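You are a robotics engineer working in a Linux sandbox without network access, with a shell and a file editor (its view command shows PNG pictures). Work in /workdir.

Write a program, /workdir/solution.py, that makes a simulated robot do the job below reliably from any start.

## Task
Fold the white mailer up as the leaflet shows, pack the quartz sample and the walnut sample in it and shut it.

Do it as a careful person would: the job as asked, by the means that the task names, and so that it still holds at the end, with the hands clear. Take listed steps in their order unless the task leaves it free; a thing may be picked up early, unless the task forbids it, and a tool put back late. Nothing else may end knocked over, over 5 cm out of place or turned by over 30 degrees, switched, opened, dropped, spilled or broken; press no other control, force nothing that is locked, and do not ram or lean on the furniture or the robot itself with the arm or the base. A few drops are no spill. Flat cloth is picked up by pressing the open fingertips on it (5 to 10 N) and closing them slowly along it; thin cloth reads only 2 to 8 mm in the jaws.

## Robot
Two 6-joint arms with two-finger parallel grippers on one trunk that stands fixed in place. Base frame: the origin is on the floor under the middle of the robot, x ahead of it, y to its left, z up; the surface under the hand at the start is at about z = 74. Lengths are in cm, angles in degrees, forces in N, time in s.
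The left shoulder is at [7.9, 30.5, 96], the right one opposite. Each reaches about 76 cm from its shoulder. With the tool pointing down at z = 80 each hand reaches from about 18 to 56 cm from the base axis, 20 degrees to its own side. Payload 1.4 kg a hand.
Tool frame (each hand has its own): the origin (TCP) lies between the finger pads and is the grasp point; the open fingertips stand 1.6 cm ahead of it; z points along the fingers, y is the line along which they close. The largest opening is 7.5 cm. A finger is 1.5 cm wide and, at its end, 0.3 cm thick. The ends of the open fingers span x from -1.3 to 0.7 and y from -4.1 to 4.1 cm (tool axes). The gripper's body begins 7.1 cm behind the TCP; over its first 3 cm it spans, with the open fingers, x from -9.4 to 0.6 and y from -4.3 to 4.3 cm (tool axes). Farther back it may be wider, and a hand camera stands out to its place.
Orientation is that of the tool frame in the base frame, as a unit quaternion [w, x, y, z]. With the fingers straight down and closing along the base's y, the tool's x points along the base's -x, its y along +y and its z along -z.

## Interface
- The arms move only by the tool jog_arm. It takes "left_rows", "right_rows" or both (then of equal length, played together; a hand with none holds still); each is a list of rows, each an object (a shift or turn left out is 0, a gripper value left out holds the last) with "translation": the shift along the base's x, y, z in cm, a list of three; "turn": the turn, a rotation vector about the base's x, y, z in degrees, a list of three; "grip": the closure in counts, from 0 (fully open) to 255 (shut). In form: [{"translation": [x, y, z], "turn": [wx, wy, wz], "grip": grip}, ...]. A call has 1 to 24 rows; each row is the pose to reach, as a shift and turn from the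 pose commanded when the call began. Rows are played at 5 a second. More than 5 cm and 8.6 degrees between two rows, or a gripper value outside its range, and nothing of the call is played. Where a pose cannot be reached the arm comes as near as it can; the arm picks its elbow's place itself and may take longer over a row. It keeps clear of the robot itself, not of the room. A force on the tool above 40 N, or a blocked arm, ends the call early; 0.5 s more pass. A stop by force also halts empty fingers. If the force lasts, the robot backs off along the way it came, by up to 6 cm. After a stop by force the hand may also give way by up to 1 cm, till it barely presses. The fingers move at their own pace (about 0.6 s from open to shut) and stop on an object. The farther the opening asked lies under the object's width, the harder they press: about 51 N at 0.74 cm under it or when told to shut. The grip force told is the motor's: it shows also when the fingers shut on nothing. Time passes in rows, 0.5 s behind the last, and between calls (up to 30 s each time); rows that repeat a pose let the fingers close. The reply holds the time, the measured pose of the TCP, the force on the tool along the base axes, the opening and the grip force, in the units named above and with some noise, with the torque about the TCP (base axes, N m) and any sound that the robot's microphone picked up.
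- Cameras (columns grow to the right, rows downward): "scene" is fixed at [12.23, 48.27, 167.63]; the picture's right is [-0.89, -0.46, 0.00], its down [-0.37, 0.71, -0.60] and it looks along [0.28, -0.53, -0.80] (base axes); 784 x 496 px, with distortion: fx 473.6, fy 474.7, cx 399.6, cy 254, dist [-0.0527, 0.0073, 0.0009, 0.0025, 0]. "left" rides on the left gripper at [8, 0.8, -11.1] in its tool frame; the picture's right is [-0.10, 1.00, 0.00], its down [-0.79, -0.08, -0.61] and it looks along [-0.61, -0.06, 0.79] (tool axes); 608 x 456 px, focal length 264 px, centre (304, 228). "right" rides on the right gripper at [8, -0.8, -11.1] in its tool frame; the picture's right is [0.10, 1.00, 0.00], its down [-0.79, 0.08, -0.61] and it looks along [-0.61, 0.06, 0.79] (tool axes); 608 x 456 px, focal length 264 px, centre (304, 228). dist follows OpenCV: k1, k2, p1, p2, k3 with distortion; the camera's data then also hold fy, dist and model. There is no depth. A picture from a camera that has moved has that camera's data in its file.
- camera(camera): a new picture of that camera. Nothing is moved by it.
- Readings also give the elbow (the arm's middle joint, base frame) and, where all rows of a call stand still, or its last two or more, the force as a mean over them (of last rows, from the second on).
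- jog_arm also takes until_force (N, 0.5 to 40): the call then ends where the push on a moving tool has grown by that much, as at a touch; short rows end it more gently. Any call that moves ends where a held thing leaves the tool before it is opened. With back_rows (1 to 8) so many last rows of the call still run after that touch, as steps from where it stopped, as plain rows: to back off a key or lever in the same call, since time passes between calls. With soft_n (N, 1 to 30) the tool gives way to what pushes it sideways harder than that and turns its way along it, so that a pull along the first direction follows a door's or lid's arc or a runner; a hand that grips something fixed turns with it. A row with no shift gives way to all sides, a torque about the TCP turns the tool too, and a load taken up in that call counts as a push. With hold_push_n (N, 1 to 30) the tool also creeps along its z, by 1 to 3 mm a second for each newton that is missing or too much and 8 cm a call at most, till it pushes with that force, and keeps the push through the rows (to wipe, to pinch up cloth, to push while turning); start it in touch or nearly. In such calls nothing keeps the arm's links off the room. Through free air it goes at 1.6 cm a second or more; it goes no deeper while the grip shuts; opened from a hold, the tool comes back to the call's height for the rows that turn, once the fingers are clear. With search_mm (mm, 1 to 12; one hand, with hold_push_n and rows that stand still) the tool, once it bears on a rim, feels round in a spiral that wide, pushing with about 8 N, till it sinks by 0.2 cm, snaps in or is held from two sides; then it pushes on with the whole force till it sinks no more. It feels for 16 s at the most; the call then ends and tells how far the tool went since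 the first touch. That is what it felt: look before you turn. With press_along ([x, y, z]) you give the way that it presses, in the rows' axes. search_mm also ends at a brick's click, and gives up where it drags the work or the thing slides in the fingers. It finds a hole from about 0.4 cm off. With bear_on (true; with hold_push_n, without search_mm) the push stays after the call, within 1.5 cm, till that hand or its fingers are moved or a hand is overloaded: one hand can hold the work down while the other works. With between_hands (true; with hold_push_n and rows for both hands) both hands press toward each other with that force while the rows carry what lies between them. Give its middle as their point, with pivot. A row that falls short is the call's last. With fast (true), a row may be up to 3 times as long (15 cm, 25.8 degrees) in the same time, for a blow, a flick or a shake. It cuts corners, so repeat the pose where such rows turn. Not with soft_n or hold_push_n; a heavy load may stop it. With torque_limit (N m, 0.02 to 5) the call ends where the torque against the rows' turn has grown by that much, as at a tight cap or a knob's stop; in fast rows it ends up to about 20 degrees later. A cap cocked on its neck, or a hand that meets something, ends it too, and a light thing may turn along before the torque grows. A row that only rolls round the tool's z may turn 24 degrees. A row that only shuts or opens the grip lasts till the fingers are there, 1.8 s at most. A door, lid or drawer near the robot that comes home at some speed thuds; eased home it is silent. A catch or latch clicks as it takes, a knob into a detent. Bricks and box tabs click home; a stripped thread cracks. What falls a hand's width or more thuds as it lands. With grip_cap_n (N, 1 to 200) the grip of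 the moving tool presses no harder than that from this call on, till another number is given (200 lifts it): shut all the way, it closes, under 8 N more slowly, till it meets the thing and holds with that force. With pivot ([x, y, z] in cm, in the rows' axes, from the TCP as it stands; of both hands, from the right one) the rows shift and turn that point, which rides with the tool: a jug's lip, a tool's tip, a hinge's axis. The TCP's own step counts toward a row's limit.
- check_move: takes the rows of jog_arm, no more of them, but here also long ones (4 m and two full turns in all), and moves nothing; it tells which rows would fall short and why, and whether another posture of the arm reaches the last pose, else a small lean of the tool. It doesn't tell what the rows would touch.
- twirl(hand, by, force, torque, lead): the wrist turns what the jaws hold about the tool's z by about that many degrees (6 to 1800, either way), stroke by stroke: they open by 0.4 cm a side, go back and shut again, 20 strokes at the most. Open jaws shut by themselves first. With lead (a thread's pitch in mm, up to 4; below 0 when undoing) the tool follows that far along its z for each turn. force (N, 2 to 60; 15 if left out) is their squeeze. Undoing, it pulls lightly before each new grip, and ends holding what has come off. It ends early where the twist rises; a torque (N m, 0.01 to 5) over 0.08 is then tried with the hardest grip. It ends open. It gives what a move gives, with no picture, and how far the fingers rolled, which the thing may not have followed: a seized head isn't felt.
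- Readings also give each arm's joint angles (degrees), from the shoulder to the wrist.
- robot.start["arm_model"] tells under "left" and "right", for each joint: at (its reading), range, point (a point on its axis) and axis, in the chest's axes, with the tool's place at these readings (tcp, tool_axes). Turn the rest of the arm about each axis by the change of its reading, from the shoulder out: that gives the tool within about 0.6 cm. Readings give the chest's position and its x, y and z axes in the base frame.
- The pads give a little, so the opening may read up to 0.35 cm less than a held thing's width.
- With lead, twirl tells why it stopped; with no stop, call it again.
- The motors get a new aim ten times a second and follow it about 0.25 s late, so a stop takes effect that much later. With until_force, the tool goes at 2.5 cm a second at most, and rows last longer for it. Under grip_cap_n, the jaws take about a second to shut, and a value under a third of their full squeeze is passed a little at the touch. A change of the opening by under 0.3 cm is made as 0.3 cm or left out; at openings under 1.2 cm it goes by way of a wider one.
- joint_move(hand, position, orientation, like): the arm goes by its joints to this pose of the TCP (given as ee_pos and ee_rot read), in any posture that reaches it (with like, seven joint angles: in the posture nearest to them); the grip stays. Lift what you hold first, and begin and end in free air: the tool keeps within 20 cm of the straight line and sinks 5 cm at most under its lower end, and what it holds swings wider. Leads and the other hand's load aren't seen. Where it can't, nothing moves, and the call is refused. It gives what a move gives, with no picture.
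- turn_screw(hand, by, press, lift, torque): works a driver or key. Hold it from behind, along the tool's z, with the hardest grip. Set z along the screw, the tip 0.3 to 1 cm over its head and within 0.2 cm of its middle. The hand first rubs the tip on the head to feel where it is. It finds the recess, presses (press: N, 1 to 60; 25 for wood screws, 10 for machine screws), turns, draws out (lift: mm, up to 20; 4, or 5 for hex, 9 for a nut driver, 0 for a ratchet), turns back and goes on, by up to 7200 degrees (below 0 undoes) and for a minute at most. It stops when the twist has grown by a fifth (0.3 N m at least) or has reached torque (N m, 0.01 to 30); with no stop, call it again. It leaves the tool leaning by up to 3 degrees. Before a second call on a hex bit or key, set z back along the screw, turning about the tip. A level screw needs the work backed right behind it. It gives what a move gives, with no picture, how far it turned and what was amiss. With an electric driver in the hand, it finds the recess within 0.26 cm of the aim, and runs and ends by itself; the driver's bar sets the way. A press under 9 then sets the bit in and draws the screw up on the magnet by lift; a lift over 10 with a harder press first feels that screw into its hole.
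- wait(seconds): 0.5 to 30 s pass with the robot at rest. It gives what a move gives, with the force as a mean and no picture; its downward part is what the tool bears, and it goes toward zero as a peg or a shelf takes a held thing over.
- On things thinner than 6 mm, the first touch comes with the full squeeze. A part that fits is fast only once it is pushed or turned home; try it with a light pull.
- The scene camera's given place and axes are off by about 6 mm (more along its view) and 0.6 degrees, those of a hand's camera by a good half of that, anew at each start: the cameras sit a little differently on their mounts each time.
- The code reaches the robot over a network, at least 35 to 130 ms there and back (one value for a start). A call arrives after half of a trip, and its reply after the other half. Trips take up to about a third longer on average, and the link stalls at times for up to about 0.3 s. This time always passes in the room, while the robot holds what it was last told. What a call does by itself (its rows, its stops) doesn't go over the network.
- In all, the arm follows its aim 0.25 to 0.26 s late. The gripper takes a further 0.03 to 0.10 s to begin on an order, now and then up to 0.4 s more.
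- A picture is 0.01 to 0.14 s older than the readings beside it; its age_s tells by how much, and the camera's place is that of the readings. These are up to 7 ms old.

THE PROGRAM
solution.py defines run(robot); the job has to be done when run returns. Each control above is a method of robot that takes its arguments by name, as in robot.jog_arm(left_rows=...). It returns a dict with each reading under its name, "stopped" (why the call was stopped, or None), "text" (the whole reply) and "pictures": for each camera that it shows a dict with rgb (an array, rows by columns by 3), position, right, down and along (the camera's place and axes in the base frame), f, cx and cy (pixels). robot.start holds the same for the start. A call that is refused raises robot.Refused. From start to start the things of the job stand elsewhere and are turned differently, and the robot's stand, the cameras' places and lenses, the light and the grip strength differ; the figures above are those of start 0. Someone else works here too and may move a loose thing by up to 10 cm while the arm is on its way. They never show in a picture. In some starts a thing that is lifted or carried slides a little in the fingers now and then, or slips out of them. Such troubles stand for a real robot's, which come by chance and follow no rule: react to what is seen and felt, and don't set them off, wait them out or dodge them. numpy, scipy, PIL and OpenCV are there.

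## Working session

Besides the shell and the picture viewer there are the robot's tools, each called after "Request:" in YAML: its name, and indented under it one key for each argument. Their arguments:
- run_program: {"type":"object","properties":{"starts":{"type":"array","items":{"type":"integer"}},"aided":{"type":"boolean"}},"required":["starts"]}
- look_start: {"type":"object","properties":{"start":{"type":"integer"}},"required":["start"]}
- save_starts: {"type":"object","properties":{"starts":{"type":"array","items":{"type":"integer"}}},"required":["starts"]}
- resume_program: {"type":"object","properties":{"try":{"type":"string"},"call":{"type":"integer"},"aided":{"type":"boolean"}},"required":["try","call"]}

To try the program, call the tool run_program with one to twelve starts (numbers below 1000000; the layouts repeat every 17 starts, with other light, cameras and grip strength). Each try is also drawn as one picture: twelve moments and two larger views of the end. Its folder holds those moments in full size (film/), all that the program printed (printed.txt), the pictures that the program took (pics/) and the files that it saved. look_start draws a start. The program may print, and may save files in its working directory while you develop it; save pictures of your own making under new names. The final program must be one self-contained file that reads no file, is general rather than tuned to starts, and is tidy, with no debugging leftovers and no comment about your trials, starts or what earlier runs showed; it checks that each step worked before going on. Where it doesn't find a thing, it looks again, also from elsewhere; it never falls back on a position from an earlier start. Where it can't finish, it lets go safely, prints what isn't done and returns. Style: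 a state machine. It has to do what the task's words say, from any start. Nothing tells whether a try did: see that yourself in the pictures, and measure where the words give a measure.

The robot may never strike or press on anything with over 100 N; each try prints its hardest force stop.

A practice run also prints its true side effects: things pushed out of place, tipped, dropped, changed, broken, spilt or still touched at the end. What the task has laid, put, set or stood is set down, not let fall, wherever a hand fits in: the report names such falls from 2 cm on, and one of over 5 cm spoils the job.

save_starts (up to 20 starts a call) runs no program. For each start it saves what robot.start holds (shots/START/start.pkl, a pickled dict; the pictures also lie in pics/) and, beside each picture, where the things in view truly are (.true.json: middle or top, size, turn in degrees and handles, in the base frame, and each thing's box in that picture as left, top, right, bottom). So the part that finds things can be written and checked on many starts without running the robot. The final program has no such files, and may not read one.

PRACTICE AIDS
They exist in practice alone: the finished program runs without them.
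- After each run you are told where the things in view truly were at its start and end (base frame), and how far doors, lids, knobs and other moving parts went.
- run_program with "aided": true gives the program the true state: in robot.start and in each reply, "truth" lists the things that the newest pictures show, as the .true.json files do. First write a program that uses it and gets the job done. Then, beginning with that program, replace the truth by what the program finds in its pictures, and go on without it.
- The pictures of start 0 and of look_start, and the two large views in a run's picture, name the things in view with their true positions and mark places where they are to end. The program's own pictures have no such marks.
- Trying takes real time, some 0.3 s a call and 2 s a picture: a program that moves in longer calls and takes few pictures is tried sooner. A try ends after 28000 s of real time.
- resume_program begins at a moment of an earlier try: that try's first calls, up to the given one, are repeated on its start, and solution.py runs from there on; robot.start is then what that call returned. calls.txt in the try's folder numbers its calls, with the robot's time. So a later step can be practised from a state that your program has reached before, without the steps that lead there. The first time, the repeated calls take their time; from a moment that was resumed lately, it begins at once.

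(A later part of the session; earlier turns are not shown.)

```bash
cd /workdir; cat src/65_drag.py src/45_room.py src/42_find.py src/85_run.py; cat dev/dry.py; ls runs/068_start170001; wc -l runs/068_start170001/calls.txt; ls runs/068_start170001/pics | wc -l
```

```text
BLANK_MIDDLE = np.array([0, 5.0, 0])
PRESS_SPOTS = np.array([(x, y, 0.0) for x, y in both_halves(
    [(4, -9.3), (12, -8.6), (13.2, -3), (13.2, 3), (19.5, -2), (19.5, 2), (12, 8.6), (11.2, 17.8), (4, 19), (3.5, 25.5)])])
CREEP = 1.15


class Dragger(Worker):
    """Slides the flat blank about under two fingertips."""

    def drag_blank(self):
        """Slide the blank to the open middle of the bench, turn it there, and slide a side flap out over the edge."""
        goal = Mailer.lying(self.edge + 11.7, np.interp(self.edge, (21, 22, 32), (18, 14, 11)), 181)
        clearing = np.array([max(38, self.edge + 13), 7, goal.centre[2]])
        for _ in range(12):
            for hand in HANDS:
                self.overlook(hand, carry(self.mailer.frame, BLANK_MIDDLE))
            views = self.look()
            self.observe(views, guesses=[self.mailer.level(), Mailer(find_blank(views).frame, self.mailer.angles)])
            middle, turn = carry(self.mailer.frame, BLANK_MIDDLE), wrap(goal.yaw - self.mailer.yaw)
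            shift = carry(goal.frame, BLANK_MIDDLE) - middle
            if abs(goal.centre[0] - self.mailer.centre[0]) < 1.1 and abs(shift[1]) < 2.5 and abs(turn) < 5:
                return
            if abs(turn) > 25:
                shift = clearing - middle
                turn = turn if np.linalg.norm(shift) < 8 else 0
            shift = shift * 16 / max(16.0, np.linalg.norm(shift))
            turn = np.clip(turn, -52, 52)
            self.stroke(middle, CREEP * shift, CREEP * turn)
            self.mailer = Mailer(pose(shift) @ turned(Z, middle, turn) @ self.mailer.frame, self.mailer.angles)
        raise Setback('the blank will not slide into place')

    def stroke_path(self, hand, middle, shift, turn):
        """The way of one hand's fingertips, on a flap well out to its side."""
        ideal, plans = middle + 16 * OWN_SIDE[hand] * heading(90 - turn / 2), []
        flat = PRESS_SPOTS[((PRESS_SPOTS[:, 1] < FLOOR_Y) | (self.mailer.angles['back'] < 8))
                           & ((PRESS_SPOTS[:, 1] > -FLOOR_Y) | (self.mailer.angles['front'] < 8))]
        for spot in sorted(carry(self.mailer.frame, flat), key=lambda p: np.linalg.norm(p - ideal))[:5]:
            tips = [carry(turned(Z, middle, share * turn), spot) + share * shift for share in np.linspace(0, 1, 6)]
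            for lean in (12, 25, 40):
                path = []
                for tip in tips:
                    toward = toward_shoulder(hand, tip)
                    axes = leaning(toward - 25 * OWN_SIDE[hand], lean, toward)
                    path.append(pose((*tip[:2], BENCH - 0.2) - axes @ TIP, axes))
                inside = min(tip[0] for tip in tips) - self.edge - 1
                plans.append((min(2.0, inside, self.merit(hand, path)), path))
        return max(plans, key=lambda plan: plan[0])[1]

    def stroke(self, middle, shift, turn):
        """Press two fingertips on the blank and lead them on, aiming beyond by as much as the arms give way."""
        rig, paths = self.rig, {}
        for hand in HANDS:
            paths[hand] = self.stroke_path(hand, middle, shift, turn)
            self.go(hand, raised(paths[hand][0], 3), SHUT)
        self.move({hand: [raised(path[0], 1.2), path[0], path[0]] for hand, path in paths.items()}, step=1)
        self.trace('pressed')
        going = rig.move({hand: path[1:] for hand, path in paths.items()}, step=1.5)
        for _ in range(4):
            short = {hand: (carry(path[-1], TIP) - carry(rig.tool(hand), TIP)) * (1, 1, 0) for hand, path in paths.items()}
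            self.trace(f'short {list(short.values())}')
            if not going or max(map(np.linalg.norm, short.values())) < 0.7:
                break
            if max(np.linalg.norm(rig.strain(hand)) for hand in HANDS) > 5:
                break
            going = rig.move({hand: [moved(rig.target[hand], short[hand])] for hand in HANDS}, step=0.6, rest=1)
        ends = {hand: moved(rig.target[hand], -rig.strain(hand) * (1, 1, 0)) for hand in HANDS}
        self.move({hand: [raised(end, 0.3), raised(end, 1), raised(end, 3)] for hand, end in ends.items()}, step=1.2)


# ------------------------------------------------------------------ keeping clear

def slab_distance(points, frame, outline, thickness):
    """About how far points are from a convex slab that lies round the x-y plane of its frame."""
    local = carry(inverse(frame), points)
    normals, bounds = half_planes(outline)
    beside = (local @ normals.T - bounds).max(-1)
    return np.hypot(np.maximum(beside, 0), np.maximum(np.abs(local[..., 2]) - thickness / 2, 0))


class Room:
    """What one arm has to keep clear of: bench, robot, mailer, samples and whatever else stands about."""

    def __init__(self, arm, opening, other_arm, mailer, samples, clutter):
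        self.arm, self.opening, self.other_arm, self.clutter = arm, opening, other_arm, clutter
        self.slabs = [(frame, SAMPLE_OUTLINE, SAMPLE[2]) for frame in samples]
        if mailer:
            self.slabs += [(frame, PANELS[name].outline, CARD) for name, frame in mailer.frames().items()]

    def clearance(self, postures, fingers=True):
        """For each set of joint angles the least gap round the arm, with or without its fingers."""
        balls = np.array([self.arm.balls(joints, self.opening) for joints in postures])
        deck = np.linalg.norm(np.maximum(np.maximum(ROBOT_DECK[0] - balls, balls - ROBOT_DECK[1]), 0), axis=-1)
        squares = (balls ** 2).sum(-1)[..., None] + (self.other_arm ** 2).sum(-1) - 2 * balls @ self.other_arm.T
        arm = (np.sqrt(np.maximum(squares, 0)) - BALL_RADIUS).min(-1)
        gaps = [balls[..., 2] - BENCH, deck - 1, arm - 2, map_value(self.clutter, balls)]
        gaps += [slab_distance(balls, *slab) for slab in self.slabs]
        return (np.min(gaps, 0) - BALL_RADIUS)[:, fingers | (BALL_SIDE == 0)].min(1)

    def passes(self, a, b, ends, gap):
        """Whether the straight way between two postures is clear; less will do close to the whole way's ends."""
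        postures = np.linspace(a, b, int(joint_span(a, b) / 2) + 2)
        needed = np.min([np.minimum(gap, own - 0.3 + np.abs(postures - end).max(1) / 12) for end, own in ends], 0)
        return bool((self.clearance(postures) >= needed).all())

    def way(self, start, goal, gap):
        """Postures that lead from start to goal clear of everything, or None."""
        ends = list(zip((start, goal), self.clearance([start, goal])))
        if self.passes(start, goal, ends, gap):
            return [start, goal]
        random = np.random.default_rng(0)
        trees = ([[start]], [[goal]])
        for attempt in range(400):
            tree, other = trees[attempt % 2], trees[1 - attempt % 2]
            branch = tree[random.integers(len(tree))]
            tool = self.arm.tool(branch[-1])
            tool[:3, 3] += (Z * random.uniform(0, 1) - tool[:3, 2] * random.uniform(0, 1)) * random.uniform(3, 14)
            stray = random.normal(size=6) * (5, 5, 3, 12, 12, 20) * min(1.0, attempt / 40)
            posture = self.arm.joints(shifted_in_place(tool, stray))
            if joint_margin(posture) < 4 or not self.passes(branch[-1], posture, ends, gap):
                continue
            tree.append(branch + [posture])
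            for rest in sorted(other, key=lambda b: joint_span(posture, b[-1]))[:3]:
                if self.passes(posture, rest[-1], ends, gap):
                    way = tree[-1] + rest[::-1]
                    return self.shortened(way[::-1] if attempt % 2 else way, ends, gap)
        return None

    def shortened(self, way, ends, gap):
        for k in range(len(way) - 2, 0, -1):
            if self.passes(way[k - 1], way[k + 1], ends, gap):
                del way[k]
        return way


def joint_span(a, b):
    return float((np.abs(a - b) * (1.5, 1.5, 1.3, 1, 0.8, 0.5)).max())


def shifted_in_place(tool, six):
    return pose(tool[:3, 3] + six[:3], rotation(six[3:]) @ tool[:3, :3])


# ------------------------------------------------------------------ searching the bench

SAMPLE = np.array([10.0, 5.0, 1.8])
SAMPLE_OUTLINE = np.array([(5, 2.5, 0), (-5, 2.5, 0), (-5, -2.5, 0), (5, -2.5, 0)], float)
CELL = 0.5
GRID = np.stack([*np.meshgrid(np.arange(5, 90, CELL), np.arange(-72, 72, CELL), indexing='ij')], -1)


def from_above(view, image, height=BENCH):
    """An image of a view as a map of the bench, and where that map is valid."""
    points = np.dstack([GRID, np.full(GRID.shape[:2], height)])
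    pixels, depth = view.project(points)
    steep = view.frame[2, 3] - height > 0.3 * np.linalg.norm(points - view.frame[:3, 3], axis=2)
    return view.sample(image, pixels), (view.sample(view.clear, pixels) > 0.99) & (depth > 3) & steep


def map_value(image, points):
    cells = np.clip(((points[..., :2] - GRID[0, 0]) / CELL).round().astype(int), 0, np.array(image.shape[:2]) - 1)
    return image[cells[..., 0], cells[..., 1]]


def distance_map(marked):
    return CELL * cv2.distanceTransform((~marked).astype(np.uint8), cv2.DIST_L2, 3).clip(0, 1000)


def footprint(outlines):
    """The cells of the map that lie under any of these convex outlines."""
    covered = np.zeros(GRID.shape[:2], np.uint8)
    for outline in outlines:
        cv2.fillConvexPoly(covered, ((outline[:, :2] - GRID[0, 0]) / CELL).round().astype(np.int32)[:, ::-1].copy(), 1)
    return covered > 0


def tints(view, height=BENCH):
    """A map of a view's brightness, redness and yellowness as they differ from the bench's, and where it is valid."""
    rgb, valid = from_above(view, view.rgb, height)
    red, green, blue = np.moveaxis(np.log(rgb.astype(np.float32) + 5), -1, 0)
    tint = np.dstack([green, red - green, green - blue])
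    near = tint[valid & (GRID[..., 0] > 32) & (GRID[..., 0] < 70) & (np.abs(GRID[..., 1]) < 56)]
    if len(near) < 500:
        return tint, valid & False
    warmth = near[:, 1] + near[:, 2]
    return tint - np.median(near[warmth > np.percentile(warmth, 85) - 0.12], 0), valid


def find_blank(views):
    """The flat blank whose outline lies best on the steps from white to dark."""
    slopes, counts = np.zeros((2, *GRID.shape[:2]), np.float32), np.zeros(GRID.shape[:2], np.float32)
    for view in views:
        blue, valid = from_above(view, view.blue)
        slope = np.array(np.gradient(cv2.GaussianBlur(np.log(blue + 10), (0, 0), 1.0)))
        valid = cv2.erode(valid.astype(np.uint8), np.ones((5, 5), np.uint8))
        slopes += valid * slope / np.maximum(np.hypot(*slope), 0.04)
        counts += valid
    slopes = [cv2.GaussianBlur(slope / np.maximum(counts, 1), (0, 0), 1.0) for slope in slopes]
    cut, half, best = EDGE_PARENT < 0, int(31 / CELL), (-np.inf,)
    for yaw in range(0, 360, 3):
        axes = rotation(Z * yaw)[:2]
        cells = tuple((EDGE_POINT[cut] @ axes.T / CELL + half).round().astype(int).T)
        score = 0
        for slope, outward in zip(slopes, axes @ EDGE_OUT[cut].T):
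            kernel = np.zeros((2 * half + 1, 2 * half + 1), np.float32)
            np.add.at(kernel, cells, -outward)
            score = score + cv2.filter2D(slope, -1, kernel, borderType=cv2.BORDER_CONSTANT)
        best = max(best, (score.max(), *GRID[np.unravel_index(score.argmax(), score.shape)], yaw))
    return Mailer.lying(*best[1:])


def fit_calibration(views):
    """The flat blank and the errors of joints and cameras; each arm's are sought from several offsets of its wrist."""
    errors = np.zeros((3, 18))
    own = [[view for view in views if view.camera == camera] for camera in CAMERAS]
    errors[:2, 12:15] = [mount_shift(some) for some in own[:2]]
    blank = find_blank([view.place(Calibration(errors)) for view in views])
    for index in range(len(HANDS)):
        fits = []
        for offsets in itertools.product((0, -5, 5), repeat=2):
            errors[index, [3, 5]] = offsets
            fits.append(Fit(own[index] + own[2], blank, Calibration(errors), ON_BENCH, {}, (25, 15, 8, 4), calibrate=True))
            if fits[-1].share() > 0.85:
                break
        best = max(fits, key=lambda fit: fit.score)
        blank, errors[index, [3, 5]] = best.mailer, best.calibration.errors[index, [3, 5]]
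    start = Calibration(errors)
    return Fit([view.place(start) for view in views], blank, start, ON_BENCH, {}, (20, 12, 8, 5, 3, 2), calibrate=True)


def find_edge(views, covered):
    """The x of the bench's front edge: the last step in colour that the views agree on; None if they show none."""
    steps = []
    for view in views:
        tint, valid = tints(view)
        valid = ((valid & ~covered)[2:] & (valid & ~covered)[:-2]).reshape(len(tint) - 2, -1, 16).all(2)
        step = np.abs(np.median((tint[2:] - tint[:-2]).reshape(*valid.shape, 16, 3), 2)) @ (1, 2, 2)
        steps.append(np.where(valid, step, -1)[:, 3:-3])
    profile = np.array([np.percentile(row[row >= 0], 30) if (row >= 0).sum() > 4 else 0 for row in np.hstack(steps)])
    xs = GRID[1:-1, 0, 0]
    rows = np.flatnonzero((xs > ROBOT_DECK[1][0] + 1) & (xs < 42))
    leads = [min(profile[k], 0.3) + profile[k] / 100 - profile[k + 3:rows[-1] + 8].max() for k in rows]
    top = rows[np.argmax(leads)] + np.arange(-1, 2)
    return float(np.average(xs[top], weights=profile[top] ** 2)) if max(leads) > 0.03 else None


def find_clutter(views, covered):
    """The cells under anything large that stands on the far part of the bench: most views show no wood there."""
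    votes = np.zeros(GRID.shape[:2])
    for view in views:
        tint, valid = tints(view)
        votes += valid * np.where(cv2.blur(tint[..., 1], (3, 3)) < -0.05, 1, -1.5)
    pale = ((votes > 0) & ~covered & (GRID[..., 0] > 45)).astype(np.uint8)
    pale = cv2.morphologyEx(pale, cv2.MORPH_CLOSE, np.ones((5, 5), np.uint8))
    return cv2.morphologyEx(pale, cv2.MORPH_OPEN, np.ones((17, 17), np.uint8)) > 0


def find_samples(views, covered):
    """Blocks of a sample's size whose colour is not the bench's, each with how plainly it lies on bare bench."""
    def outside(offsets, yaw):
        return (np.abs(offsets @ rotation(Z * yaw)[:2, :2]) - SAMPLE[:2] / 2).max(-1)
    height = BENCH + SAMPLE[2] / 2
    odd, counts = np.zeros((2, *GRID.shape[:2]), np.float32)
    for view in views:
        tint, valid = tints(view, height)
        weight = (valid & ~covered) / (np.linalg.norm(GRID - view.frame[:2, 3], axis=2) + 15) ** 2
        odd += weight * np.clip(np.abs(tint[..., 1]) / 0.06 + np.abs(tint[..., 0]) - 0.4, 0, 1)
        counts += weight
    odd = np.where(counts > 0, odd / (counts + 1e-9), 0.3).astype(np.float32)
    yaws, scores = np.arange(0, 180, 4), []
    for yaw in yaws:
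        beyond = outside(GRID[:37, :37] - GRID[18, 18], yaw)
        inside, ring = np.clip(0.5 - beyond, 0, 1), np.clip(np.minimum(beyond, 2.5 - beyond), 0, 1)
        scores.append(cv2.filter2D(odd, -1, (inside / inside.sum() - ring / ring.sum()).astype(np.float32)))
    scores, found = np.array(scores), []
    while scores.max() > 0.48:
        turn, *cell = np.unravel_index(scores.argmax(), scores.shape)
        offsets = GRID - GRID[tuple(cell)]
        beyond = outside(offsets, yaws[turn])
        plainness = odd[beyond < 0].mean() - 2 * odd[(beyond > 1.2) & (beyond < 3.5)].mean()
        found.append((plainness, pose((*GRID[tuple(cell)], height), rotation(Z * yaws[turn]))))
        scores[:, np.linalg.norm(offsets, axis=2) < 6] = 0
    return found


# ------------------------------------------------------------------ the state machine

WALLS, TOP = ('back', 'front'), ('lid', 'tuck')
EARS, WINGS = (tuple(name for name in HINGES if kind in name) for kind in ('ear', 'wing'))
DOUBLE_WALLS = tuple(side_creases(side) for side in SIDES)
TRIES = 4

State = collections.namedtuple('State', 'purpose after_success after_setback creases')
STATES = {
    'explore': State('find the things on the bench', 'clear_samples', 'explore', ()),
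    'clear_samples': State('move the samples aside', 'drag_blank', 'clear_samples', ()),
    'drag_blank': State('slide the blank to the edge', 'take_front', 'drag_blank', WALLS),
    'take_front': State('take hold of the front wall', 'start_back', 'drag_blank', WALLS),
    'start_back': State('crease the back wall', 'raise_back', 'drag_blank', WALLS),
    'raise_back': State('raise the back wall', 'start_front', 'drag_blank', WALLS),
    'start_front': State('crease the front wall', 'raise_front', 'drag_blank', WALLS),
    'raise_front': State('raise the front wall', 'fold_ears', 'raise_front', WALLS),
    'fold_ears': State('fold the ears in', 'make_sides', 'fold_ears', WALLS + EARS),
    'make_sides': State('roll and lock the side walls', 'pack_samples', 'make_sides', WALLS + DOUBLE_WALLS),
    'pack_samples': State('pack the samples', 'fold_wings', 'pack_samples', ('lid',)),
    'fold_wings': State("fold the lid's wings in", 'lower_lid', 'fold_wings', ('lid',) + WINGS),
    'lower_lid': State('crease the lid', 'crease_tuck', 'lower_lid', TOP),
    'crease_tuck': State('crease the tuck flap', 'tuck_in', 'lower_lid', TOP),
    'tuck_in': State('tuck the flap in', 'press_lid', 'lower_lid', TOP),
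    'press_lid': State('shut the lid', None, 'lower_lid', TOP),
}


class Job(Closer, Dragger, Packer):
    """Works through the states; after a setback it lets go, takes stock and goes on from what it finds."""

    def release(self):
        """Set down what is carried, take the strain off both hands, open them and draw them back."""
        rig = self.rig
        for hand in HANDS:
            if self.holds_sample(hand):
                self.feel_down(hand)
            self.holding.discard(hand)
            rig.move({hand: [rig.tool(hand)]}, step=1, grip_cap_n=200)
            if rig.opening(hand) > 0.1:
                rig.move({}, {hand: min(OPEN, rig.opening(hand) + 2)}, rest=3)
        for hand in HANDS:
            if self.room(hand).clearance([rig.joints(hand)])[0] < 2:
                rig.move({hand: [withdrawn(rig.target[hand], 5)]}, step=1)

    def take_stock(self, state):
        """See anew where the mailer lies, and how far the creases that a state works on are folded."""
        self.release()
        self.exacting = True
        if state != 'explore':
            self.survey(dict.fromkeys(STATES[state].creases, (0, 15, 30, 45, 60, 75, 90)))

    def stand_clear(self):
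        for hand in HANDS:
            try:
                self.park(hand)
            except Setback:
                self.rig.move({hand: [withdrawn(self.rig.target[hand], 10)]})

    def run(self, state='explore'):
        setbacks, upset = collections.Counter(), False
        while state and setbacks[state] < TRIES:
            try:
                if upset:
                    self.take_stock(state)
                self.trace('STATE ' + state)
                getattr(self, state)()
                state, upset = STATES[state].after_success, False
            except (Setback, self.rig.robot.Refused) as setback:
                print(f'Setback while trying to {STATES[state].purpose}: {setback}.')
                self.trace(f'SETBACK {setback}')
                setbacks[state] += 1
                if setbacks[state] < TRIES:
                    state, upset = STATES[state].after_setback, True
        if state:
            self.release()
            left = list(STATES.values())[list(STATES).index(state):]
            print('Not done: ' + '; '.join(step.purpose for step in left) + '.')
        else:
            print('Done: the mailer is folded, packed and shut.')
        self.stand_clear()


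def run(robot):
    Job(robot).run()
# kinematic dry run: perfect robot, observations = the program's own expectations
import sys,glob,time,traceback
for _f in sorted(glob.glob('/workdir/src/[1-8]*.py')): exec(compile(open(_f).read(),_f,'exec'))
from scipy.spatial.transform import Rotation as Rot
class Bot:
    Refused=KeyError
    def __init__(s):
        s.T={h:pose((31,35*OWN_SIDE[h],96),np.diag([-1.,1,-1])) for h in HANDS}; s.o=dict.fromkeys(HANDS,7.5); s.n=0; s.rows=0; s.job=None; s.worst={}
        s.start=s.reply(); s.start['pictures']={c:{'rgb':np.full((9,9,3),99,'u1')} for c in CAMERAS}
    def reply(s):
        r={'stopped':None,'heard':'click, click'}
        for h in HANDS:
            q=Rot.from_matrix(s.T[h][:3,:3]).as_quat(); r[h+'_ee_pos']=s.T[h][:3,3].copy(); r[h+'_ee_rot']=q[[3,0,1,2]]; r[h+'_contact_force']=[0,0,s.n*8]
            r[h+'_opening']=max(s.o[h],4.96 if s.job and s.job.state in('clear_samples','pack_samples') and any(f.name in('pick_up','set_down') for f in traceback.extract_stack()) else .23)
        return r
    def check_move(s,**k): return {'text':''}
    def wait(s,seconds): s.n+=1; return s.reply()
    def jog_arm(s,**k):
        s.n+=1; J=s.job; T0=dict(s.T); fn=[f.name for f in traceback.extract_stack() if f.filename[-8:] not in('dry.py',) and 'src' in f.filename and f.name not in('move','jog','<genexpr>','run')]
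        key='/'.join(fn[-2:]); n=len(k.get('left_rows') or k['right_rows']); s.rows+=n; assert n<=24
        for i in range(n):
            for h in HANDS:
                if h+'_rows' in k:
                    r=k[h+'_rows'][i]; new=pose(T0[h][:3,3]+r['translation'],rotation(r['turn'])@T0[h][:3,:3]); d=apart(new,s.T[h]); assert d[0]<=5 and d[1]<=8.6 and 0<=r['grip']<=255,(key,d,r)
                    s.T[h]=new; s.o[h]=7.5*(1-r['grip']/255)
            if i%2 and i<n-1: continue
            q={h:solve_joints(SHOULDER[h],s.T[h]) for h in HANDS}; B={h:J.rig.arm(h).balls(q[h],s.o[h]) for h in HANDS}
            w=s.worst.setdefault(key,{})
            def note(a,v): w[a]=min(w.get(a,99),v)
            note('arms',(np.linalg.norm(B['left'][:,None]-B['right'],axis=2)-BALL_RADIUS-BALL_RADIUS[:,None]).min())
            for h in HANDS:
                if h+'_rows' not in k: continue
                b=B[h]; m=np.minimum(q[h]-JOINT_LOW,JOINT_HIGH-q[h]); note(h[0]+'j%d'%(m.argmin()+1),m.min()/4)
                note(h[0]+'deck',(np.linalg.norm(np.maximum(np.maximum(ROBOT_DECK[0]-b,b-ROBOT_DECK[1]),0),axis=-1)-BALL_RADIUS).min())
                note(h[0]+'bench',np.where((b[:,0]>J.edge-BALL_RADIUS)&(BALL_SIDE==0),b[:,2]-BENCH-BALL_RADIUS,9).min()+.5)
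                note(h[0]+'clutter',(map_value(J.clutter,b)-BALL_RADIUS).min()+2)
                for f in J.samples.values():
                    if 'pick_up' not in fn and 'set_down' not in fn and fn[-1] not in ('clear_samples','pack_samples'): note(h[0]+'sample',(slab_distance(b,f,SAMPLE_OUTLINE,1.8)-BALL_RADIUS).min())
        return s.reply()
def print(*a,**k):
    if not str(a[0]).startswith(('Done','Setback')): __builtins__.print(*a,**k)
class Dry(Job):
    state=''; off=np.zeros(3)
    def trace(s,tag,hands=None):
        if tag.startswith('STATE'): s.state=tag[6:]
        if tag.startswith('SETBACK'): print('  ',s.state,[f'{t.name}:{t.lineno}' for t in traceback.extract_tb(sys.exc_info()[2])][1:]); raise RuntimeError(tag)
    def look(s): s.rig.robot.n+=3; s.rig.robot.pics=getattr(s.rig.robot,'pics',0)+3; return []
    def observe(s,views,creases=None,guesses=None,span=0):
        fn=[f.name for f in traceback.extract_stack()]
        if fn[-2]=='tip_blank': s.mailer=guesses[3]
        if 'crease_wall' in fn and fn[-2]=='survey': s.mailer=s.mailer.folded({n:86 for n in('front','back') if s.mailer.angles[n]==84})
    def samples_in(s,views): return [(1,f) for f in (s.samples.values() if s.which is None else [s.samples[s.which]])]
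    def pick_up(s,hand,plan): s.which=hand; return Job.pick_up(s,hand,plan)
    def slide_box(s,goal):
        was=s.mailer; Job.slide_box(s,goal)
        s.mailer=Mailer.lying(*(goal.centre[:2]+s.off[:2]),goal.yaw+s.off[2],s.mailer.angles) if s.mailer is not was else was
def dry(edge,box,samples,off=(0,0,0),limit=.8,first='clear_samples',leaflet=(57,-15)):
    global find_blank
    bot=Bot(); J=Dry(bot); bot.job=J; J.edge=edge; J.mailer=Mailer.lying(*box); J.off=np.array(off,float); J.rig.look=lambda c:None
    find_blank=lambda v:J.mailer
    J.clutter=distance_map((GRID[...,0]>leaflet[0])&(GRID[...,1]<leaflet[1])&(GRID[...,1]>leaflet[1]-32))
    J.samples={h:pose((x,y,74.9),rotation(Z*a)) for h,(x,y,a) in zip(HANDS,samples)}; t=time.time()
    try: J.run(first)
    except RuntimeError as e: print('   STOP',e)
    print(f'edge {edge} off {off}: calls {bot.n} pics {bot.pics} rows {bot.rows} cpu {time.time()-t:.0f}', '; '.join(k+' '+','.join(f'{a}={v:.1f}' for a,v in w.items() if v<limit) for k,w in bot.worst.items() if min(w.values())<limit))
    return J
LAY={0:(23.1,(48.6,-21.3,-39),((49.8,19.7,-124),(32.3,-52.7,-122))),1:(18.4,(41.5,-7.7,-74),((37.2,21.2,24),(33.5,-48.5,-23))),2:(18.4,(53.5,13.6,126),((28.4,30.8,176),(45.6,-16.3,115))),
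3:(23.4,(43.6,-1.7,-167),((47.6,28.5,165),(44.5,-50.4,-176))),4:(33.4,(48.4,-5.3,31),((44.7,41.6,-149),(47.5,-38.9,-168))),5:(23.4,(39,-6.7,-72),((59.3,19,-28),(54.1,-29.7,-100))),
6:(23.4,(40.3,-5.1,-121),((36.6,18.6,-48),(50,-51.8,62))),7:(23.3,(42.5,-5.8,162),((38.4,25.5,172),(49.9,-42,-8))),8:(28.4,(45.5,-9.2,-124),((55.4,28,-78),(43.3,-39.7,-2))),
9:(28.4,(46,2.8,-70),((51.6,32.4,-130),(49.1,-35.9,84))),10:(18.5,(31.3,-10.9,-129),((33,28.2,170),(26.2,-50.2,-145))),11:(18.5,(38.2,-2.2,-173),((35.7,31.2,-27),(42.3,-41.6,35))),
12:(23.5,(38.3,-.4,-58),((57.8,34.8,-142),(37.7,-33,-42))),13:(28.4,(44.4,-20.4,-60),((48.6,5.9,-73),(42.7,-53.8,-155))),14:(18.5,(39.6,-15,-40),((34.7,11.8,-13),(31.5,-42.5,-55))),
15:(23.4,(44.5,-3.3,-92.3),((50.2,36.2,-170),(46.2,-32.1,-80))),16:(23.4,(49.9,-3.8,6),((33.2,24.8,-59),(42,-31.1,116)))}
def lay(n,off=(0,0,0),**k):
    e,b,s=LAY[n]; print('#',n,end=' '); return dry(e,b,s,off,leaflet=(e+41,-18),**k)
def _drag(s):
    Job.drag_blank(s); g=(s.edge+11.7,np.interp(s.edge,(21,22,32),(18,14,11))); o=s.off*(1.1/1.2,2.5/1.2,1)
    s.mailer=Mailer.lying(g[0]+o[0],g[1]+o[1],181+o[2],s.mailer.angles)
Dry.drag_blank=_drag
calls.txt
film
film.png
pics
printed.txt
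solution.py
182 runs/068_start170001/calls.txt
118
```

```bash
cd /workdir; cat dev/packed.py; cat dev/o2.py; cat dev/clut.py; tail -60 runs/068_start170001/calls.txt | cut -c1-220
```

```text
# montage per try: after quartz (left cam), after walnut (left cam), last look (left cam)
import sys,glob,re,json,cv2,numpy as np
tiles=[]
for d in sorted(glob.glob(f'runs/{sys.argv[1]}_*')):
    P=sorted((int(re.match(r'\d+',f.split('/')[-1])[0]),f) for f in glob.glob(d+'/pics/*.png')); N={n for n,_ in P}
    lone=[(n,f) for n,f in P if n>300 and n-1 not in N and n+1 not in N]
    picks=[next((m,f) for m,f in P if m>max(n for n,f in lone if hand in f) and 'left' in f and m+1 in N) for hand in ('left','right')]
    picks.append([(m,f) for m,f in P if 'left' in f][-1])
    for m,f in picks[int(sys.argv[2]):]:
        im=cv2.imread(f)[20:300,150:460]; im=cv2.resize(im,(280,253),interpolation=cv2.INTER_AREA)
        cv2.putText(im,f'{d[9:]} {m}',(4,16),0,.5,(255,0,255),2); tiles.append(im)
while len(tiles)%6: tiles.append(tiles[0]*0)
cv2.imwrite('pics/a.png',np.vstack([np.hstack(tiles[k:k+6]) for k in range(0,len(tiles),6)]))
import sys,glob,pickle,time
for _f in sorted(glob.glob('/workdir/src/[1-6]*.py')): exec(compile(open(_f).read(),_f,'exec'))
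exec(open('/workdir/dev/dbg2.py').read())
def load(pat):
    L=pickle.load(open(sorted(glob.glob(f'/workdir/runs/{pat}*'))[-1]+'/log.pkl','rb'))
    for e in L:
        for p in (e['reply'].get('pictures') or {}).values():
            if p['rgb'].ndim<3: p['rgb']=cv2.imdecode(p['rgb'],1)
    return L
class Fake:
    def __init__(s,start): s.start=start; s.Refused=Exception
def views_of(L,cal=None,lo=0,hi=1e9):
    g=Rig(Fake(L[0]['reply'])); V=[]; T={t['name']:t for t in L[0]['reply'].get('truth') or []}
    if cal: g.calibration=cal
    for e in L[1:]:
        r=e['reply']; T.update({t['name']:t for t in r.get('truth') or []})
        if e['kind']=='camera':
            if lo<=e['n']<=hi: c=e['args']['camera']; v=g.view(c,r['pictures'][c]); v.n=e['n']; v.truth=dict(T); v.reply=g.reply; v.before=e.get('before'); V.append(v)
        elif 'left_ee_pos' in r: g.reply=r
    return V
def overlay(v,m,scale=1,reach=3):
    im=cv2.resize(v.rgb,None,fx=scale,fy=scale,interpolation=cv2.INTER_CUBIC); c=cv2.resize(v.clear,None,fx=scale,fy=scale)
    im[cv2.morphologyEx((c>.5).astype('u1'),cv2.MORPH_GRADIENT,np.ones((2,2)))>0]=(0,120,255)
    e=Edges(v,m); o,s=e.search(reach)
    for p,a,b in zip(e.pixels,o,s): cv2.circle(im,tuple((((p+.5)*scale-.5)*16).astype(int)),24,(0,200,0) if b>.5 and abs(a)<1.5 else (255,200,0) if b>.5 else (255,0,0),-1,cv2.LINE_AA,4)
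    cv2.putText(im,f'{getattr(v,"n","")} {v.camera}',(4,14),0,.5,(255,0,255),1)
    return im
def sheet(ims,cols=2,name='a.png',scale=1):
    ims=[np.dstack([i]*3) if i.ndim==2 else i for i in ims]
    h=max(i.shape[0] for i in ims); w=max(i.shape[1] for i in ims); M=np.zeros((h*-(-len(ims)//cols),w*cols,3),'u1')
    for k,i in enumerate(ims): M[k//cols*h:k//cols*h+i.shape[0],k%cols*w:k%cols*w+i.shape[1]]=i
    cv2.imwrite('/workdir/pics/'+name,cv2.resize(M,None,fx=scale,fy=scale,interpolation=cv2.INTER_AREA)[...,::-1])
def state_of(pat,n=None):
    d=sorted(glob.glob(f'/workdir/runs/{pat}*'))[-1]; f=f'{d}/state{n}.txt' if n else sorted(glob.glob(d+'/state*.txt'))[0]
    return eval(open(f).read()[6:])
def cal_of(pat): return Calibration(np.array(state_of(pat)['errors']))
def brief(m): return f"{m.centre.round(1)} y{m.yaw:.1f} t{math.degrees(math.acos(min(1,m.frame[2,2]))):.1f} "+' '.join(f'{short(n)}={a:.0f}' for n,a in m.angles.items() if abs(a)>1.2)
def calib(V,guess):
    errors=np.zeros((3,18))
    for h in HANDS: errors[CAMERAS.index(h),12:15]=mount_shift([v for v in V if v.camera==h])
    c=Calibration(errors)
    for v in V: v.place(c)
    return Fit(V,guess,c,ON_BENCH,{},(30,20,12,8,5,3,2),True)
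# clutter map over the scene camera's top view, per run
exec(open('/workdir/dev/o2.py').read())
import re
ims=[]
for d in sorted(glob.glob(f'/workdir/runs/{sys.argv[1]}_*/')):
    m=re.search(r'\[(\d+) t=\d+ w[\d.]+\] \*clear_samples',open(d+'out.txt').read()); st=eval(open(f'{d}state{m[1]}.txt').read()[6:])
    L=load(d[14:-1]); V=views_of(L,Calibration(np.array(st['errors'])),hi=int(m[1])); v=V[-1]
    im,ok=from_above(v,v.rgb); im=im.copy(); im[~ok]//=2; c=np.zeros(GRID.shape[:2],bool)
    for k,a,b in st['clutter']: c[k,a:b+1]=True
    im[cv2.morphologyEx(c.astype('u1'),cv2.MORPH_GRADIENT,np.ones((2,2)))>0]=(255,0,0); im[int((st['edge']-5)/CELL)]=(0,255,0)
    im=im[::-1,::-1].copy(); cv2.putText(im,d[23:-1],(4,14),0,.5,(255,0,255),1); ims.append(im)
sheet(ims,4,scale=1.2)
123 257.4 s jog_arm
124 259.0 s jog_arm
125 263.0 s jog_arm
126 265.6 s jog_arm
127 265.8 s camera
128 265.9 s camera
129 266.1 s camera
130 272.3 s jog_arm
131 273.2 s jog_arm
132 274.8 s jog_arm
133 275.7 s jog_arm
134 277.3 s jog_arm
135 281.4 s jog_arm
136 283.3 s jog_arm
137 283.4 s camera
138 283.6 s camera
139 283.8 s camera
140 289.6 s jog_arm
141 291.5 s jog_arm
142 291.6 s camera
143 291.8 s camera
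144 292.0 s camera
145 297.2 s jog_arm
146 298.0 s jog_arm
147 299.7 s jog_arm
148 300.5 s jog_arm
149 302.2 s jog_arm
150 306.3 s jog_arm
151 308.2 s jog_arm
152 308.3 s camera
153 308.5 s camera
154 308.6 s camera
155 314.4 s jog_arm
156 316.3 s jog_arm
157 316.5 s camera
158 316.6 s camera
159 316.8 s camera
160 322.2 s jog_arm
161 323.1 s jog_arm
162 324.7 s jog_arm
163 325.6 s jog_arm
164 327.2 s jog_arm
165 331.3 s jog_arm
166 333.2 s jog_arm
167 333.3 s camera
168 333.5 s camera
169 333.6 s camera
170 339.6 s jog_arm
171 341.4 s jog_arm
172 341.6 s camera
173 341.7 s camera
174 341.9 s camera
175 347.3 s jog_arm
176 348.1 s jog_arm
177 349.8 s jog_arm
178 350.6 s jog_arm
179 352.3 s jog_arm
180 356.2 s jog_arm
181 361.3 s jog_arm
182 362.1 s jog_arm
```

View /workdir/runs/068_start170001/film.png

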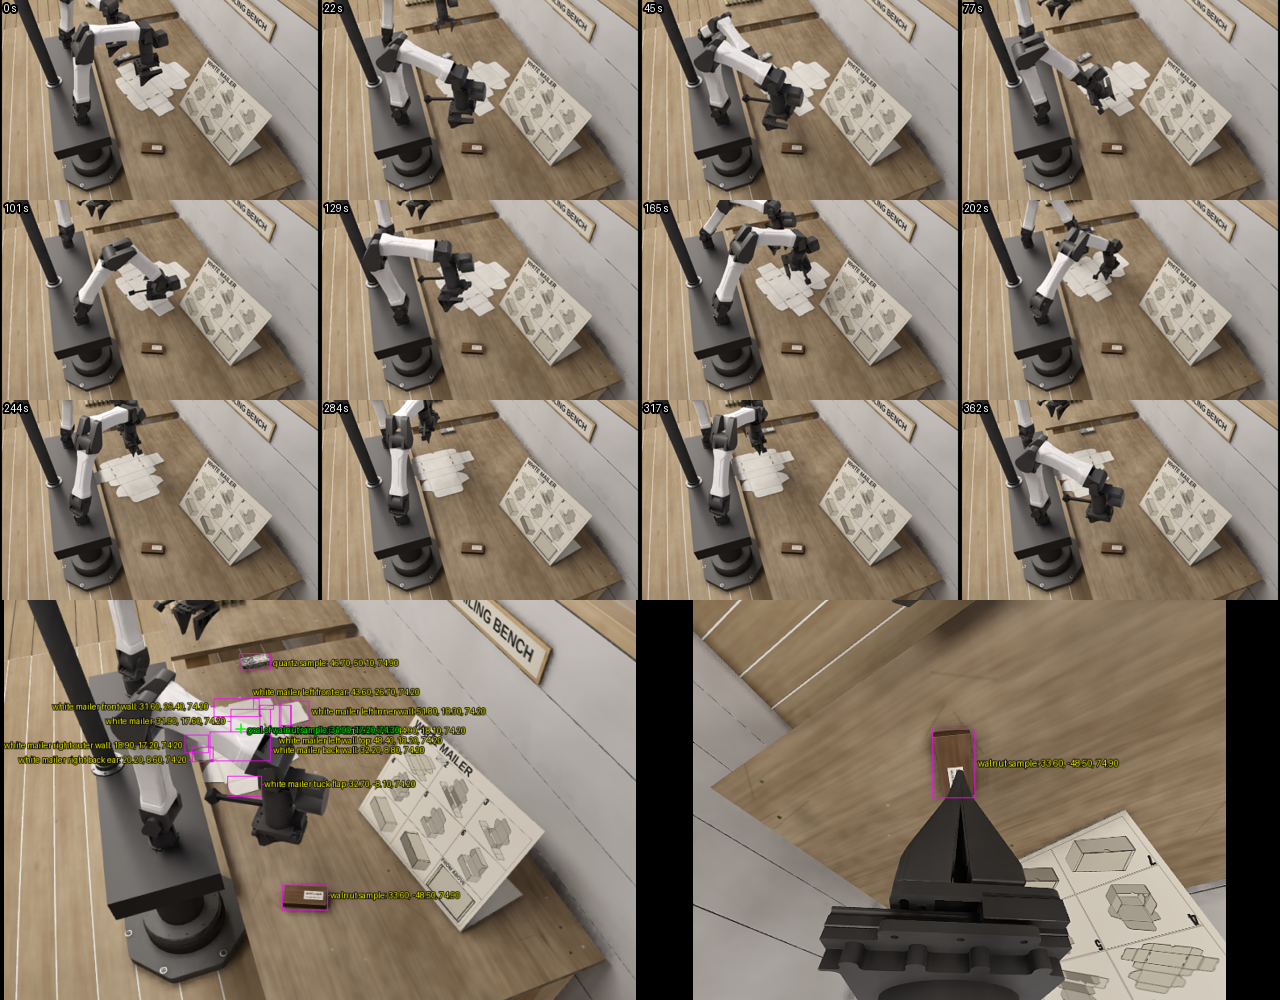

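```bash
cd /workdir; cat b.sh; cat o.sh; cat /tmp/s.txt; sed -i 's/^for d in sorted(glob.glob(f.runs\/{sys.argv\[1\]}_\*.)):/&\n    if "Done" not in open(d+"\/printed.txt").read(): continue/' dev/packed.py; python dev/packed.py 068 1; cp pics/a.png pics/packed068.png; python dev/packed.py 065 1; cp pics/a.png pics/packed065.png
```

```text
#!/bin/bash
# b.sh experiment [statefile]
cd /workdir; cat src/[1-8]*.py dev/dbg2.py dev/aid2.py $2 dev/$1.py > solution.py; python -c "exec(open('solution.py').read())"
#!/bin/bash
cd /workdir; n=${1:-$(ls -d runs/* | tail -1 | cut -c6-8)}; for d in runs/${n}_*; do echo "== $d"; grep '\*\|^   !\|FAIL' $d/out.txt | grep -v "heard': 'click, click'" | cut -c1-210; done; date
MAXSB=4
UNTIL='drag_blank'
```

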